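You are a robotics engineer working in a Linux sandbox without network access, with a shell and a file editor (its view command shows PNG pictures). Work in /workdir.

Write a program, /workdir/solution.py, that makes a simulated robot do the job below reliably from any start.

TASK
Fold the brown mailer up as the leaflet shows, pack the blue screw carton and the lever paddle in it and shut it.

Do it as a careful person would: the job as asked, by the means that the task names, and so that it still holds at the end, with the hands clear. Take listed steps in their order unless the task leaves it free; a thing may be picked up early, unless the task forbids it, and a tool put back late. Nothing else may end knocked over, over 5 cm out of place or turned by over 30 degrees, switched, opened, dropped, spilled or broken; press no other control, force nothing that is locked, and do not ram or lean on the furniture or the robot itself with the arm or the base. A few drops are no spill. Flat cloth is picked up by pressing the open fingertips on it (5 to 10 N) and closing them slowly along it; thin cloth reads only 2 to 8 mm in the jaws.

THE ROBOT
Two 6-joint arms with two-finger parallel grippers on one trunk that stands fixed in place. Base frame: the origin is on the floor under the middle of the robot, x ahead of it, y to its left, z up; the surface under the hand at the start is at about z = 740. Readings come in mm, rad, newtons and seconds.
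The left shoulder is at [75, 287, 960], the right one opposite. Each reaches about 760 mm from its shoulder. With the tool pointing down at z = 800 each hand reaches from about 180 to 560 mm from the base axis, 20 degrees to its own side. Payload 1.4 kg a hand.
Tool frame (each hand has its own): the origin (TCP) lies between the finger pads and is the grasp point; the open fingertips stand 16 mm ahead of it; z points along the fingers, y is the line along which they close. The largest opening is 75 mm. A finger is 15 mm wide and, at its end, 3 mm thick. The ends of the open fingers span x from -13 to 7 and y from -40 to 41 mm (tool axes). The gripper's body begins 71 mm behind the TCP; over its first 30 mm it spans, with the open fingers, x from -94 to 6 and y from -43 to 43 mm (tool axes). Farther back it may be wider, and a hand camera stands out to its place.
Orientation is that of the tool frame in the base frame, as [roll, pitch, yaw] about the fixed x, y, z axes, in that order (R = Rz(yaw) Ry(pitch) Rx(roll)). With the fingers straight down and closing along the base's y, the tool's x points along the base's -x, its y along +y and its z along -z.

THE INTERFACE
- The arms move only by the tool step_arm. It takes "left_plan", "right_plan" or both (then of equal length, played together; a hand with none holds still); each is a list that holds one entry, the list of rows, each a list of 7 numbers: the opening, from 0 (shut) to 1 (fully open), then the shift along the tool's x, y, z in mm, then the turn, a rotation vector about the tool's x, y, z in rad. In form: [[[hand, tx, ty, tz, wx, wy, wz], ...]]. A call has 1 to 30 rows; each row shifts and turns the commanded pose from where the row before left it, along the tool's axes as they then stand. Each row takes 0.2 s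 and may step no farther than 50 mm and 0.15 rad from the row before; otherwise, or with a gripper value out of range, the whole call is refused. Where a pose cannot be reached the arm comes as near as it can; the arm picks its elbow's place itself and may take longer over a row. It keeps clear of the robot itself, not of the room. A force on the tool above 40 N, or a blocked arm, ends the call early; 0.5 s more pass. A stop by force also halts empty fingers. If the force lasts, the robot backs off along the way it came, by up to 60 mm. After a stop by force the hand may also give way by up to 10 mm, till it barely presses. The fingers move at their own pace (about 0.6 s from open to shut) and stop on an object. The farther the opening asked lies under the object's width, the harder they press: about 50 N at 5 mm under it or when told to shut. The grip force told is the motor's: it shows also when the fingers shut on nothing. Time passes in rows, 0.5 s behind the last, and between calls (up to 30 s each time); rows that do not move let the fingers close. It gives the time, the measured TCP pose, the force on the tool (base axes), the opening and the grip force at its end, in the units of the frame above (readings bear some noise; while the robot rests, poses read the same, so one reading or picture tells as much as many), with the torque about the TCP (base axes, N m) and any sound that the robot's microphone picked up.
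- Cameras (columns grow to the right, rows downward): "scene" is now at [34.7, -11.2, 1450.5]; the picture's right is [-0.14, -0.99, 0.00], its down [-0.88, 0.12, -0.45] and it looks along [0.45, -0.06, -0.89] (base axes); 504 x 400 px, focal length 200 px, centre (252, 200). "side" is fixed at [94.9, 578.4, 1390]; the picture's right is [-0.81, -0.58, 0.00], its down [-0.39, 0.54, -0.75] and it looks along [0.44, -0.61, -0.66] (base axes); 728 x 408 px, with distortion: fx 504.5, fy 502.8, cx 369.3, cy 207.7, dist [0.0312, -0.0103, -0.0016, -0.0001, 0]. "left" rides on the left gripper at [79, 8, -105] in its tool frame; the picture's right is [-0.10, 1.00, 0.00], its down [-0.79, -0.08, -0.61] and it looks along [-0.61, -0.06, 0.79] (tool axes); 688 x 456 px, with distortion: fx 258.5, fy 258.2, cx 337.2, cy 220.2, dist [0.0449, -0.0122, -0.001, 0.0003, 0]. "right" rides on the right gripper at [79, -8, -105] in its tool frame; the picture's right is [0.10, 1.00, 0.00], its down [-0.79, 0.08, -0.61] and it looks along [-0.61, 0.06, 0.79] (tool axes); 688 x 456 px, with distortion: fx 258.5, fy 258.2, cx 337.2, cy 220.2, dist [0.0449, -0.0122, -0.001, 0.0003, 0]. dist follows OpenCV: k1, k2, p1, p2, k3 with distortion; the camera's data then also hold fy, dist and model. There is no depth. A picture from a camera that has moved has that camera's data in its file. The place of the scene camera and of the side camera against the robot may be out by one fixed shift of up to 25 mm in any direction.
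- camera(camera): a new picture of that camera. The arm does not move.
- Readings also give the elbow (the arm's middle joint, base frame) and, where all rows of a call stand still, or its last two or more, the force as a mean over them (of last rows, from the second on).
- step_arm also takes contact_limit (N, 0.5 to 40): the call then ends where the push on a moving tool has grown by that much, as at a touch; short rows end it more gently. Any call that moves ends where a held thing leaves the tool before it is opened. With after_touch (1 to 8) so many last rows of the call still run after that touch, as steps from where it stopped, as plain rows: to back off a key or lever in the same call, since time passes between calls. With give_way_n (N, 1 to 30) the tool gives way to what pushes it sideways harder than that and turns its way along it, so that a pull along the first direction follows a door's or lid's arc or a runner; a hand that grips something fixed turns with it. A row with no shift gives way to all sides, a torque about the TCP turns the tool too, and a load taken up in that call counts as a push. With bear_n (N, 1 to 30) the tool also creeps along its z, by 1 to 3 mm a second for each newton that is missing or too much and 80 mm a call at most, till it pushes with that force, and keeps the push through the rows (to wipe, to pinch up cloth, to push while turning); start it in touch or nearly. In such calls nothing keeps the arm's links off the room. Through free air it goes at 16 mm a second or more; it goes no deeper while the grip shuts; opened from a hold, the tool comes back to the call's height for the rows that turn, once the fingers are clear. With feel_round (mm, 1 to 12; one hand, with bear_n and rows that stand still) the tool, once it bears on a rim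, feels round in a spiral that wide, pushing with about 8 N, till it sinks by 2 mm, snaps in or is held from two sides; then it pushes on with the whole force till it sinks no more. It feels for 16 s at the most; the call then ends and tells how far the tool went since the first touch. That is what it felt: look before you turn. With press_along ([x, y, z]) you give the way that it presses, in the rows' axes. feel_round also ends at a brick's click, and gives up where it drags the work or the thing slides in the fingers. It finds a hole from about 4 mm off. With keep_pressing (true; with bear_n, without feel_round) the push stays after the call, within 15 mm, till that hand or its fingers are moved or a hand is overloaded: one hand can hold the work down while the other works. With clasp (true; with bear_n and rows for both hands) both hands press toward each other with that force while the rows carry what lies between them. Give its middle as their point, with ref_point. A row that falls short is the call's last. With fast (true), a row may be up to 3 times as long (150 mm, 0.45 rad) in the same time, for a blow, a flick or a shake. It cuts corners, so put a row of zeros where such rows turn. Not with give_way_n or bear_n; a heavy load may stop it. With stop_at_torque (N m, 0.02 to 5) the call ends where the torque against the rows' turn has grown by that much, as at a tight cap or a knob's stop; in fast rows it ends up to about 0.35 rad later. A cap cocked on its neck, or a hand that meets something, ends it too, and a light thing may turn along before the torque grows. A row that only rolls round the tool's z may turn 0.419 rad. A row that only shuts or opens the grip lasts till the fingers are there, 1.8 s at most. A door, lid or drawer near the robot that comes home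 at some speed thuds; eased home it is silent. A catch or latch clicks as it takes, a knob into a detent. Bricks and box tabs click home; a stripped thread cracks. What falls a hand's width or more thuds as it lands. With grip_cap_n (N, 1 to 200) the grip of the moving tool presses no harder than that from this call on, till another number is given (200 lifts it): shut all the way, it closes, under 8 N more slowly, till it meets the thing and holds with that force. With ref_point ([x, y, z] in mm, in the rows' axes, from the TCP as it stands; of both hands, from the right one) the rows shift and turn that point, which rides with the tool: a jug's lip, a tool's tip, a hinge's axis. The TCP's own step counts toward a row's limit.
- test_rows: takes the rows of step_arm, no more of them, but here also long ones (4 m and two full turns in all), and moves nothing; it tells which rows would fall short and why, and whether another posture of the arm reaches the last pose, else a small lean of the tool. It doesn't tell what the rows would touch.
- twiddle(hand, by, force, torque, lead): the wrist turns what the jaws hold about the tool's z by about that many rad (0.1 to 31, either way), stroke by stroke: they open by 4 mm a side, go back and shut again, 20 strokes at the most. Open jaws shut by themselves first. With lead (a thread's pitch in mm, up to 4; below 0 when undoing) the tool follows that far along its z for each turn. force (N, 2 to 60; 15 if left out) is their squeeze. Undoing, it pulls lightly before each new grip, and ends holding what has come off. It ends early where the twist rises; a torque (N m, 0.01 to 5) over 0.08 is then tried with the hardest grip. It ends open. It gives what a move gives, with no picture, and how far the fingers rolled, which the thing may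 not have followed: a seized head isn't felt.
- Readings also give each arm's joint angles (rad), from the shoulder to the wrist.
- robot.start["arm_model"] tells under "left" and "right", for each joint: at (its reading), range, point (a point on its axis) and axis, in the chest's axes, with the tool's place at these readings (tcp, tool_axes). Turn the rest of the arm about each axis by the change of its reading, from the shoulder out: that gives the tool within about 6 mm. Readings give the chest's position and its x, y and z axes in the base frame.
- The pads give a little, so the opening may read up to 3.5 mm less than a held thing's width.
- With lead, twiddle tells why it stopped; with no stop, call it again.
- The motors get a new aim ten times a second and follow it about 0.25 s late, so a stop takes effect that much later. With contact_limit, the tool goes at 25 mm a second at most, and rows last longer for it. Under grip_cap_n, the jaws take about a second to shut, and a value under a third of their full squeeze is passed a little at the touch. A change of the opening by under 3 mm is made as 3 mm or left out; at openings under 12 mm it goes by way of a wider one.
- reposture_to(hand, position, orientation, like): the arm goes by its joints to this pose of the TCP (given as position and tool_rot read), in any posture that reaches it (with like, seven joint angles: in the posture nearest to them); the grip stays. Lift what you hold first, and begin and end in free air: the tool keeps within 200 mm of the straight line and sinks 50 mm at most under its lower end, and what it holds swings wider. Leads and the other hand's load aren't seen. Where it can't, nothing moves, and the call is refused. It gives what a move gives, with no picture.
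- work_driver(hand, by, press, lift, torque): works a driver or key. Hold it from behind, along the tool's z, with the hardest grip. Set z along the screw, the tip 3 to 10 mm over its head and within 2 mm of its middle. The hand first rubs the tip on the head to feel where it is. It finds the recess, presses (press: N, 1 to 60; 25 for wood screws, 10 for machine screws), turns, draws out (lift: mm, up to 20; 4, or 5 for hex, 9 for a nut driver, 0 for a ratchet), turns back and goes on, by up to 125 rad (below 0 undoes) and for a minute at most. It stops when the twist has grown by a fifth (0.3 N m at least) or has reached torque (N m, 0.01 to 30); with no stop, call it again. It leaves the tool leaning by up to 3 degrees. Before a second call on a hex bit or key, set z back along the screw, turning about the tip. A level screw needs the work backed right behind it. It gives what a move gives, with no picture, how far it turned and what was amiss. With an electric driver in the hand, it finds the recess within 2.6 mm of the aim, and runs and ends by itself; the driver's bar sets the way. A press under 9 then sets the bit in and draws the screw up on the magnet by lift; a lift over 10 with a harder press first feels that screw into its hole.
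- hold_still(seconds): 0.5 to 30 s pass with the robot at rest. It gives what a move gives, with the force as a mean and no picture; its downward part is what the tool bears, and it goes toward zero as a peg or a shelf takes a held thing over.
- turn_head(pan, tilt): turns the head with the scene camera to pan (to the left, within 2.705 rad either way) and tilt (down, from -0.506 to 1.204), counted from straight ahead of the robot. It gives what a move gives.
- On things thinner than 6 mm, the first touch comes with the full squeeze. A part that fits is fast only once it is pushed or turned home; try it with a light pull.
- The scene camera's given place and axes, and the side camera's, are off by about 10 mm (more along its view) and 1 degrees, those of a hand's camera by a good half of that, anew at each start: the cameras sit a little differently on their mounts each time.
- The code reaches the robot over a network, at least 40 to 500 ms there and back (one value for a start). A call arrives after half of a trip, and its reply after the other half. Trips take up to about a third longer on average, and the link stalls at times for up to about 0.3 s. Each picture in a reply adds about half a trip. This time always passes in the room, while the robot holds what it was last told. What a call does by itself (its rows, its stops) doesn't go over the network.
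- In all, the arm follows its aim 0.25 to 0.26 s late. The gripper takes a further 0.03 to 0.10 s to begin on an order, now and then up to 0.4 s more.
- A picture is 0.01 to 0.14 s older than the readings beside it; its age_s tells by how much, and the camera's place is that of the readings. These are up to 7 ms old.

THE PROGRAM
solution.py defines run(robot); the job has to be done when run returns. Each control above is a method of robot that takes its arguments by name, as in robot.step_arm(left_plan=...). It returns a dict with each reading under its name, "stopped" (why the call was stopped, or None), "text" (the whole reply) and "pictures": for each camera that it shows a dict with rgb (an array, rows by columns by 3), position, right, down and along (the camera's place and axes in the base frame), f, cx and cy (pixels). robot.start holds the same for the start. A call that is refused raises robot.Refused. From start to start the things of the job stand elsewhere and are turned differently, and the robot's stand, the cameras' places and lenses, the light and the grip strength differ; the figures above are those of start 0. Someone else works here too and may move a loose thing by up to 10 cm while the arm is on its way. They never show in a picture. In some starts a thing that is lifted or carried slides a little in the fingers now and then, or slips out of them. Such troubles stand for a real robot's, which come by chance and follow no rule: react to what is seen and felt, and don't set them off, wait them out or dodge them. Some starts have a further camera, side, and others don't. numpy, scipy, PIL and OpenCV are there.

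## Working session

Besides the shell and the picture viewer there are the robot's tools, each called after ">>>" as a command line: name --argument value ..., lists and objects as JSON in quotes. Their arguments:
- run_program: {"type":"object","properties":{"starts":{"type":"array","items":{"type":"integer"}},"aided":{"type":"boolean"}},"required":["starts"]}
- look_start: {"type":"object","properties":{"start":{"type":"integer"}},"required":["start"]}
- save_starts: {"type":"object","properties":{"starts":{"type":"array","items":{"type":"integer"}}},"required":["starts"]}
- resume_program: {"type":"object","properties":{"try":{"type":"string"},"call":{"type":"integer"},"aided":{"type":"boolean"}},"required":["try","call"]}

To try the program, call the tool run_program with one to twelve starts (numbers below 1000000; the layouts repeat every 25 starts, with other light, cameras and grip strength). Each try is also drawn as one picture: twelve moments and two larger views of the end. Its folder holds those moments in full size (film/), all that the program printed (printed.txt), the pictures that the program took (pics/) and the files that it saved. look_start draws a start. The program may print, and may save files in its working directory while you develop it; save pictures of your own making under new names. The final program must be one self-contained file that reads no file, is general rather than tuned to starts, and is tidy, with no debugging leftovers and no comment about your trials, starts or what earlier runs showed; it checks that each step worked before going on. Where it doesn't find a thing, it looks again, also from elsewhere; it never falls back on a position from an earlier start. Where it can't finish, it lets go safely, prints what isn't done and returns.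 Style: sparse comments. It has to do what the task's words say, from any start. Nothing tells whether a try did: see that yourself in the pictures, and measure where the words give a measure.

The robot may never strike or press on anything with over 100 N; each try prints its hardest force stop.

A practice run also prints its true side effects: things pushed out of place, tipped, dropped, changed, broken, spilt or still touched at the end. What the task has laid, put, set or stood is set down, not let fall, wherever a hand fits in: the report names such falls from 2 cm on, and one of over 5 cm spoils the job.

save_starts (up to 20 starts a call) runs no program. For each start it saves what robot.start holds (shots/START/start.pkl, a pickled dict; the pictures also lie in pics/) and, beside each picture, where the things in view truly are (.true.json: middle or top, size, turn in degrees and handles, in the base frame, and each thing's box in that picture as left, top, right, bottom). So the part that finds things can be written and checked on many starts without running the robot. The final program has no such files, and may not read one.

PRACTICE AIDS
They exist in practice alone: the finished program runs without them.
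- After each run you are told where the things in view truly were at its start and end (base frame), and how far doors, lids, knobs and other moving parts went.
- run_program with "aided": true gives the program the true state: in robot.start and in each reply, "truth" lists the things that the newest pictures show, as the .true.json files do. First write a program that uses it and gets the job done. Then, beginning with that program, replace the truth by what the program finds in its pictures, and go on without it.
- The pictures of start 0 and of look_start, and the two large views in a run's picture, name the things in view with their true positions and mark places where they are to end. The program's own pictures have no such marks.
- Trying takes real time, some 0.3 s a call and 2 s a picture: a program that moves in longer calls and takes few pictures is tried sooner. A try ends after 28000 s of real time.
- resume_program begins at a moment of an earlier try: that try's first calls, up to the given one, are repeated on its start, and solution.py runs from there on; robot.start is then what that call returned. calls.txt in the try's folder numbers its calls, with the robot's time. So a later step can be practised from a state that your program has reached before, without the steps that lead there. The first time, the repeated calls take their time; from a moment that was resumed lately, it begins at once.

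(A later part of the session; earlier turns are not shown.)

```bash
cd /workdir; cat dev/p1_core.py
```

```text
"""Folds the roll-end mailer, packs the screw carton and the lever paddle, and shuts the lid."""
import re
from collections import namedtuple

import cv2
import numpy as np
from scipy.optimize import least_squares
from scipy.spatial.transform import Rotation

TABLE = 740.0
CARD = 3.0
JOINTS = [0, 1, 3, 4, 5, 6]
STIFFNESS = np.array([80, 80, 80, 10, 10, 10.0])
TIP = np.array([1.5, 0, 16.0])
BENT_ELBOW = 0.9  # with a straighter elbow the joints' friction reads as a large force
UP = np.array([0, 0, 1.0])


class Failed(Exception):
    pass


# ---------------------------------------------------------------- geometry

def turn(v):
    return Rotation.from_rotvec(v).as_matrix()


def turn_of(R):
    return Rotation.from_matrix(R).as_rotvec()


def about(axis, degrees):
    return turn(np.radians(degrees) * np.asarray(axis, float))


def pose(p=(0, 0, 0), R=None):
    T = np.eye(4)
    T[:3, 3] = p
    if R is not None:
        T[:3, :3] = R
    return T


def inv(T):
    return pose(-T[:3, :3].T @ T[:3, 3], T[:3, :3].T)


def apply(T, P):
    return np.asarray(P, float) @ T[:3, :3].T + T[:3, 3]


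def nudge(x):
    return pose(x[:3], turn(np.asarray(x[3:6]) / 1000))


def flat(x, y, yaw):
    return pose([x, y, TABLE], about(UP, yaw))


def yaw_of(T):
    return np.degrees(np.arctan2(T[1, 0], T[0, 0]))


def wrap(degrees):
    return (degrees + 180) % 360 - 180


def facing(heading=0, pitch=0, roll=0):
    """Fingers down, camera looking along heading; pitch swings them that way, roll to its left."""
    return about(UP, heading) @ about([1, 0, 0], roll) @ about([0, -1, 0], pitch) @ np.diag([-1.0, 1, -1])


def raised(T, dz):
    return pose(T[:3, 3] + dz * UP, T[:3, :3])


def between(A, B, t):
    R = A[:3, :3] @ turn(turn_of(A[:3, :3].T @ B[:3, :3]) * t)
    return pose(A[:3, 3] + (B[:3, 3] - A[:3, 3]) * t, R)


def gap(A, B):
    return np.linalg.norm(A[:3, 3] - B[:3, 3]), np.linalg.norm(turn_of(A[:3, :3].T @ B[:3, :3]))


def unit(v):
    v = np.asarray(v, float)
    return v / (np.linalg.norm(v, axis=-1, keepdims=True) + 1e-9)


# ---------------------------------------------------------------- arms

class Arm:
    """One arm: its kinematics, its calibration and its joint friction."""

    press = 0
    SPREAD = np.array([10, 10, 8, 15, 15, 15, 20, 30, 30, 45, 35, 25, 5, 5, 8, 12, 12, 12, 2, 1.5, 1.5])
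    PRIOR = np.r_[np.zeros(18), 4, 1.5, 1.5]

    def __init__(self, name, start):
        self.name, self.side = name, 1 if name == "left" else -1
        model = start["arm_model"][name]
        chest = pose(start["chest position"], np.array(start["chest axes"]).T)
        self.zero = np.array(model["at"])[JOINTS]
        self.range = np.array(model["range"])[JOINTS]
        self.points = apply(chest, np.array(model["point"])[JOINTS])
        self.axes = unit(np.array(model["axis"])[JOINTS] @ chest[:3, :3].T)
        self.home = chest @ pose(model["tcp"], Rotation.from_matrix(np.array(model["tool_axes"]).T).as_matrix())
        self.mount = inv(self.home) @ Picture(start["pictures"][name]).place
        self.cal = self.PRIOR.copy()
        self.q, self.aim = self.zero.copy(), self.zero.copy()
        self.sent = self.home.copy()
        self.drag = {1: np.array([6, 21, 12, 19, 19, 15.0]) / 1000, -1: np.array([-6, -26, -19, -19, -19, -15.0]) / 1000}
        self.grip, self.press = 1.0, 0
        self.opening = 75.0
        self.goal = self.tip()

    def chain(self, q):
        T, axes, points = np.eye(4), [], []
        for R, p, a in zip(turn(self.axes * (q - self.zero)[:, None]), self.points, self.axes):
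            axes.append(T[:3, :3] @ a)
            points.append(T[:3, :3] @ p + T[:3, 3])
            T = T @ pose(p - R @ p, R)
        return T @ self.home, np.array(axes), np.array(points)

    def jacobian(self, q, point=(0, 0, 0)):
        T, axes, points = self.chain(q)
        T = T @ pose(point)
        return T, np.vstack([np.cross(axes, T[:3, 3] - points).T, axes.T])

    def footing(self, cal):
        centre = pose([400, 0, 800])
        return centre @ nudge(cal[:6]) @ inv(centre)

    def lag(self):
        return self.aim - self.q

    def links(self, q=None, lag=None, cal=None):
        """Joint angles of the links: the readings, less the gears' play, plus the offsets."""
        q, lag = self.q if q is None else q, self.lag() if lag is None else lag
        cal = self.cal if cal is None else cal
        return q + (cal[6:12] - np.r_[cal[18:21], 0, 0, 0] * np.tanh(lag / 0.005)) / 1000

    def tool(self, q=None, lag=None, cal=None):
        cal = self.cal if cal is None else cal
        return self.footing(cal) @ self.chain(self.links(q, lag, cal))[0]

    def tip(self):
        return self.tool() @ pose(TIP)

    def camera(self, q=None, lag=None, cal=None):
        cal = self.cal if cal is None else cal
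        return self.tool(q, lag, cal) @ self.mount @ nudge(cal[12:18])

    def solve(self, T, q):
        """Link angles that put the fingertips at T, and how far they miss."""
        T = inv(self.footing(self.cal)) @ T
        limits = self.range + self.cal[6:12, None] / 1000 + [0.05, -0.05]
        limits[2, 0] = BENT_ELBOW
        weight = np.array([1, 1, 1, 200, 200, 200.0])
        for _ in range(50):
            F, J = self.jacobian(q, TIP)
            error = np.r_[T[:3, 3] - F[:3, 3], turn_of(T[:3, :3] @ F[:3, :3].T)] * weight
            if np.linalg.norm(error) < 0.05:
                break
            J = J * weight[:, None]
            step = np.linalg.solve(J.T @ J + 25 * np.eye(6), J.T @ error)
            q = np.clip(q + step * min(1, 0.4 / np.abs(step).max()), limits[:, 0], limits[:, 1])
        return q, np.linalg.norm(error)

    def reaches(self, T):
        return self.solve(T, self.links())[1] < 1

    def bearing(self, spot):
        d = np.asarray(spot)[:2] - self.points[0, :2]
        return np.degrees(np.arctan2(d[1], d[0]))

    def leaning(self, spot, heading, lean=0, sway=0, room=0):
        """A pose with the fingers leant away from the shoulder, and further if the reach needs it."""
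        out = about(UP, self.bearing(spot))
        for extra in range(0, 70, 3):
            T = pose(spot, out @ about([1, 0, 0], sway) @ about([0, -1, 0], lean + extra) @ out.T @ facing(heading))
            if self.reaches(T) and self.reaches(raised(T, room)):
                return T
        raise Failed(f"the {self.name} hand cannot reach {np.round(spot)}")

    def eased(self, T):
        """T, tipped away from the shoulder as far as the reach needs."""
        axis = about(UP, self.bearing(T[:3, 3])) @ [0, -1, 0]
        for extra in range(0, 70, 3):
            P = pose(T[:3, 3], about(axis, extra) @ T[:3, :3])
            if self.reaches(raised(P, 10)):
                return P
        raise Failed(f"the {self.name} hand cannot reach {np.round(T[:3, 3])}")

    def near(self, T):
        """The reachable pose that is nearest to T."""
        return self.footing(self.cal) @ self.chain(self.solve(T, self.links())[0])[0] @ pose(TIP)

    def above(self, T, height):
        return self.eased(raised(T, TABLE + height - T[2, 3]))

    def load(self, q):
        T, J = self.jacobian(q, [-44, 0, -130])
        return np.array([1, 0.35 + 0.65 * abs(J[2, 1]) / 380, 1, 1, 1, 1])

    def strength(self, T, most=30):
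        """How hard the soft joints can press down at T before the arm counts as blocked."""
        q = self.solve(T, self.links())[0]
        J = self.jacobian(q, TIP)[1]
        give = J[:3] @ (J[2] / 1000 / STIFFNESS)
        return min(most, 100 / np.linalg.norm(give))

    def aims(self, path, pushes):
        """Motor aims along a path of fingertip poses, leading each joint by its friction."""
        q = self.links()
        extreme, way, out = q.copy(), np.zeros(6), []
        slack = np.array([1.2, 1.5, 1.5, 3, 4, 6]) / 1000
        play = np.r_[self.cal[18:21], 0, 0, 0] / 1000
        for T, push in zip(path, pushes):
            q, miss = self.solve(T, q)
            if miss > 12:
                raise Failed(f"the {self.name} hand cannot reach {np.round(T[:3, 3])}")
            moved = q - extreme
            way = np.where(np.abs(moved) > slack, np.sign(moved), way)
            extreme = np.where(moved * way > 0, q, extreme)
            ahead, behind = self.drag[1] * self.load(q) + play, self.drag[-1] * self.load(q) - play
            lead = np.where(way > 0, ahead, np.where(way < 0, behind, np.clip(self.lag(), 0.6 * behind, 0.6 * ahead)))
            if push is not None:
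                lead = lead + self.jacobian(q, TIP)[1][:len(push)].T @ push / 1000 / STIFFNESS
            out.append(np.clip(q - self.cal[6:12] / 1000 + lead, self.range[:, 0] + 0.004, self.range[:, 1] - 0.004))
        self.way = way
        return out

    def learn(self, before):
        """Updates the friction from a move through free air."""
        lag = self.lag() / self.load(self.q)
        for j in range(6):
            way = int(self.way[j])
            if way and (self.q[j] - before[j]) * way > 0.004 and 0.3 < lag[j] / self.drag[way][j] < 2.2:
                self.drag[way][j] += 0.3 * (lag[j] - self.drag[way][j])


class Rig:
    """Both arms and the cameras."""
    clicks = 0

    def __init__(self, robot):
        self.robot = robot
        self.left, self.right = Arm("left", robot.start), Arm("right", robot.start)
        self.arms = (self.left, self.right)
        self.clicks = 0

    def take(self, reply):
        for arm in self.arms:
            arm.q = np.array(reply[arm.name + "_joint angles"])[JOINTS]
            arm.opening = reply[arm.name + "_opening"]
        self.clicks += str(reply.get("heard")).count("click")
        return reply

    def send(self, aims, grips=None, carrying=False, **options):
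        """Plays motor aims, one per row, for one or both arms."""
        grips = grips or {}
        rows, last, origin = {arm: [] for arm in aims}, {arm: arm.sent for arm in aims}, []
        for i in range(max(map(len, aims.values()))):
            new = {arm: arm.chain(q[min(i, len(q) - 1)])[0] for arm, q in aims.items()}
            parts = 1 + max(int(max(d / 49, a / 0.147)) for d, a in (gap(last[arm], new[arm]) for arm in aims))
            for arm in aims:
                if arm in grips:
                    arm.grip = grips[arm][min(i, len(grips[arm]) - 1)]
                steps = [between(last[arm], new[arm], k / parts) for k in range(parts + 1)]
                for A, B in zip(steps, steps[1:]):
                    D = inv(A) @ B
                    rows[arm].append([float(v) for v in np.r_[arm.grip, D[:3, 3], turn_of(D[:3, :3])]])
            last, origin = new, origin + [i] * parts
        for k in range(0, len(origin), 30):
            reply = self.take(self.robot.step_arm(**{arm.name + "_plan": [r[k:k + 30]] for arm, r in rows.items()}, **options))
            trouble = reply["stopped"] or next((key for key in reply if "reach" in key or "short" in key), None)
            if not trouble:
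                continue
            holders = [arm for arm in self.arms if arm.press and arm not in aims]
            self.resync(self.arms)
            for arm in holders:
                self.bear(arm, arm.press)
            if not ("left the tool" in trouble and not carrying or any(arm.name in trouble for arm in holders)):
                raise Failed(f"a move was cut short: {trouble} {reply.get(trouble, '')}")
            row = re.search(r"row (\d+)", trouble)
            i = origin[min(k + int(row[1]) - 1 if row else k + 29, len(origin) - 1)]
            aims, grips = ({arm: v[min(i, len(v) - 1):] for arm, v in d.items()} for d in (aims, grips))
            return self.send(aims, grips, **options)
        for arm, q in aims.items():
            arm.sent, arm.aim = last[arm], q[-1]

    def bear(self, arm, force):
        """Presses down where the fingertips stand, and keeps that up."""
        arm.press = 0
        for share in (0.6, 1, 1):
            self.follow({arm: [arm.tip()]}, push={arm: -share * force * UP})
        arm.press = force

    def resync(self, arms):
        for arm in arms:
            arm.aim, arm.sent = arm.q.copy(), arm.chain(arm.q)[0]
            arm.goal = arm.tip()

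    def follow(self, paths, push=None, grips=None, free=False, rest=1, **options):
        """Takes the fingertips along paths (a pose per row), pushing with the given forces."""
        aims, before = {}, {}
        for arm, path in paths.items():
            force = (push or {}).get(arm)
            forces = [None] * len(path) if force is None else np.broadcast_to(force, (len(path), np.shape(force)[-1]))
            aims[arm] = arm.aims(path, forces)
            aims[arm] += aims[arm][-1:] * rest
            before[arm] = arm.q
        self.send(aims, grips, **options)
        for arm, path in paths.items():
            arm.goal = path[-1]
            if free:
                arm.learn(before[arm])

    def line(self, start, poses, step):
        path = []
        for B in poses:
            distance, angle = gap(start, B)
            count = max(1, int(np.ceil(max(distance / step, angle / min(0.13, step / 100)))))
            path += [between(start, B, (i + 1) / count) for i in range(count)]
            start = B
        return path

    def move(self, goals, step=40, free=True, exact=0, **options):
        """Straight lines through one or more poses for each arm; exact is a tolerance in mm."""
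        paths = {arm: self.line(arm.goal, T if isinstance(T, list) else [T], step) for arm, T in goals.items()}
        self.follow(paths, free=free, **options)
        for _ in range(3 if exact else 0):
            off = {arm: [arm.goal] for arm in goals if gap(arm.tip(), arm.goal)[0] > exact}
            if not off:
                break
            self.trim(off)

    def travel(self, goals, **options):
        """Goes by the joints, rising on the way where the fingertips would dip."""
        paths = {}
        for arm, poses in goals.items():
            paths[arm], start = [], arm.goal
            a = arm.solve(start, arm.links())[0]
            for end in poses if isinstance(poses, list) else [poses]:
                b = arm.solve(end, a)[0]
                distance, angle = gap(start, end)
                count = 1 + int(max(distance / 40, angle / 0.125))
                for t in np.arange(1, count) / count:
                    T = arm.footing(arm.cal) @ arm.chain(a + (b - a) * t)[0] @ pose(TIP)
                    lifted = raised(T, max(0, min(start[2, 3], end[2, 3]) - T[2, 3]))
                    paths[arm].append(lifted if arm.solve(lifted, a + (b - a) * t)[1] < 5 else T)
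                paths[arm].append(end)
                a, start = b, end
        self.follow(paths, free=True, **options)

    def trim(self, arms):
        aims = {}
        for arm in arms:
            miss = arm.solve(arm.goal, arm.links())[0] - arm.links()
            fresh = arm.aims([arm.goal], [None])[0]
            onward = (miss * arm.lag() > 0) & (np.abs(arm.lag()) > 0.5 * np.abs(fresh - arm.q - miss))
            aims[arm] = [np.where(onward, arm.aim + miss, fresh)] * 2
        self.send(aims)

    def jaws(self, grips, **options):
        self.send({arm: [arm.aim] * 2 for arm in grips}, {arm: [g] for arm, g in grips.items()}, **options)

    def look(self, arm=None):
        name = arm.name if arm else "scene"
        picture = Picture(self.robot.camera(camera=name)["pictures"][name])
        if arm:
            T, J = arm.jacobian(arm.q)
            now = picture.place @ inv(arm.mount)
            arm.q = arm.q + np.linalg.solve(J, np.r_[now[:3, 3] - T[:3, 3], turn_of(now[:3, :3] @ T[:3, :3].T)])
            picture.arm, picture.q, picture.lag, picture.place = arm, arm.q.copy(), arm.lag(), arm.camera()
        return picture


# ---------------------------------------------------------------- pictures

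class Picture:
    def __init__(self, data):
        self.rgb = np.asarray(data["rgb"])
        self.focal = np.array([data["f"], data.get("fy", data["f"])])
        self.centre = np.array([data["cx"], data["cy"]])
        self.dist = np.array(data.get("dist", [0] * 5), float)
        axes = Rotation.from_matrix(np.array([data["right"], data["down"], data["along"]]).T).as_matrix()
        self.place = pose(data["position"], axes)
        self.arm = None

    def project(self, P, place=None):
        T = self.place if place is None else place
        c = (np.asarray(P, float) - T[:3, 3]) @ T[:3, :3]
        x, y = (c[..., i] / np.maximum(c[..., 2], 1e-2) for i in (0, 1))
        k1, k2, p1, p2, _ = self.dist
        r = np.minimum(x * x + y * y, 3.2)
        k = 1 + k1 * r + k2 * r * r
        xy = np.stack([x * k + 2 * p1 * x * y + p2 * (r + 2 * x * x), y * k + p1 * (r + 2 * y * y) + 2 * p2 * x * y], -1)
        return self.centre + self.focal * xy

    def sample(self, image, uv, outside=np.nan):
        uv = np.clip(uv, -1e4, 1e4).astype(np.float32)
        return cv2.remap(image, uv[..., 0], uv[..., 1], cv2.INTER_LINEAR, borderValue=(outside,) * 3)

    def channels(self):
        """Brightness, red over blue, and that ratio relative to the card's own."""
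        if not hasattr(self, "cache"):
            rgb = cv2.GaussianBlur(self.rgb.astype(np.float32), (0, 0), 0.7)
            light, red = rgb.mean(2) + 8, rgb[..., 0] - rgb[..., 2]
            warmth = red / light
            warm = warmth[(warmth > 0.3) & (light > 45)]
            self.cache = light, red, warmth - (np.median(warm) if warm.size > 300 else 0.55)
        return self.cache
```

>>> resume_program --try "067_start8" --call 390 --aided true

```text
start 8: the program ran to its end; ended at 786 s after 37 calls; force stops 0; side effects: spares right dust is still touched; picture: runs/075_start8/film.png
truly, at the start (base frame, mm): brown mailer middle [426.0, -13.0, 741.0], turned -79.0 degrees; blue screw carton middle [332.0, 430.0, 750.0], turned -137.0 degrees; brown mailer inside top [430.0, -12.0, 743.0], turned -79.0 degrees; lever paddle middle [528.0, -310.0, 748.0], turned -148.0 degrees; brown mailer left inner wall middle [388.0, 180.0, 741.0], turned to 0.0 degrees (shut 90.0, open 0.0); brown mailer right front ear middle [361.0, -143.0, 741.0], turned to -0.0 degrees (shut 90.0, open 0.0); brown mailer left wall top middle [395.0, 146.0, 741.0], turned to 0.0 degrees (shut 90.0, open 0.0); brown mailer left outer wall middle [402.0, 111.0, 741.0], turned to -0.0 degrees (shut 90.0, open 0.0); brown mailer front wall middle [339.0, -30.0, 741.0], turned to 0.0 degrees (shut 90.0, open 0.0); brown mailer left front ear middle [318.0, 83.0, 741.0], turned to -0.0 degrees (shut 90.0, open 0.0); brown mailer right outer wall middle [450.0, -137.0, 741.0], turned to -0.0 degrees (shut 90.0, open 0.0); brown mailer right wall top middle [456.0, -172.0, 741.0], turned to 0.0 degrees (shut 90.0, open 0.0); brown mailer left back ear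 middle [490.0, 116.0, 741.0], turned to 0.0 degrees (shut 90.0, open 0.0); brown mailer right inner wall middle [463.0, -207.0, 741.0], turned to 0.0 degrees (shut 90.0, open 0.0); brown mailer right back ear middle [534.0, -109.0, 741.0], turned to 0.0 degrees (shut 90.0, open 0.0); brown mailer back wall middle [513.0, 4.0, 741.0], turned to -0.0 degrees (shut 90.0, open 0.0)
truly, at the end (base frame, mm): brown mailer middle [376.0, 11.0, 741.0], turned -69.0 degrees; blue screw carton middle [367.0, 44.0, 753.0], turned -161.0 degrees; brown mailer inside top [380.0, 12.0, 743.0], turned -69.0 degrees; lever paddle middle [383.0, -27.0, 751.0], turned -162.0 degrees; brown mailer right lid wing middle [431.0, -56.0, 860.0], turned to 88.9 degrees (shut 90.0, open 0.0); brown mailer lid middle [425.0, 29.0, 861.0], turned to 3.8 degrees (shut 90.0, open 0.0); brown mailer right wall top middle [408.0, -73.0, 807.0], turned to 80.9 degrees (shut 90.0, open 0.0); brown mailer left lid wing middle [387.0, 128.0, 861.0], turned to 1.5 degrees (shut 90.0, open 0.0); brown mailer right back ear middle [437.0, -62.0, 772.0], turned to 89.5 degrees (shut 90.0, open 0.0); brown mailer right outer wall middle [409.0, -76.0, 774.0], turned to 89.6 degrees (shut 90.0, open 0.0); brown mailer right inner wall middle [407.0, -70.0, 776.0], turned to 98.3 degrees (shut 90.0, open 0.0); brown mailer back wall middle [429.0, 31.0, 774.0], turned to 90.5 degrees (shut 90.0, open 0.0); brown mailer tuck flap middle [395.0, 18.0, 925.0], turned to 66.2 degrees (shut 90.0, open 0.0); brown mailer right front ear middle [378.0, -84.0, 773.0], turned to 89.5 degrees (shut 90.0, open 0.0); brown mailer left wall top middle [344.0, 95.0, 807.0], turned to 82.6 degrees (shut 90.0, open 0.0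); brown mailer left back ear middle [374.0, 106.0, 772.0], turned to 89.5 degrees (shut 90.0, open 0.0)
truly, parts that move: brown mailer left inner wall turns from 90 (shut) to 0 (open) degrees: 0 at the start, 0 to 125.7 on the way, 96.7 at the end; brown mailer right front ear turns from 90 (shut) to 0 (open) degrees: -0 at the start, -60.5 to 152.8 on the way, 89.5 at the end; brown mailer left wall top turns from 90 (shut) to 0 (open) degrees: 0 at the start, -0.2 to 83.4 on the way, 82.6 at the end; brown mailer left outer wall turns from 90 (shut) to 0 (open) degrees: -0 at the start, -0.3 to 90.4 on the way, 89.6 at the end; brown mailer front wall turns from 90 (shut) to 0 (open) degrees: 0 at the start, 0 to 157.7 on the way, 89.5 at the end; brown mailer left front ear turns from 90 (shut) to 0 (open) degrees: -0 at the start, -67.2 to 148.9 on the way, 89.5 at the end; brown mailer right outer wall turns from 90 (shut) to 0 (open) degrees: -0 at the start, -0.1 to 90.5 on the way, 89.6 at the end; brown mailer right wall top turns from 90 (shut) to 0 (open) degrees: 0 at the start, -0.8 to 83.9 on the way, 80.9 at the end
```

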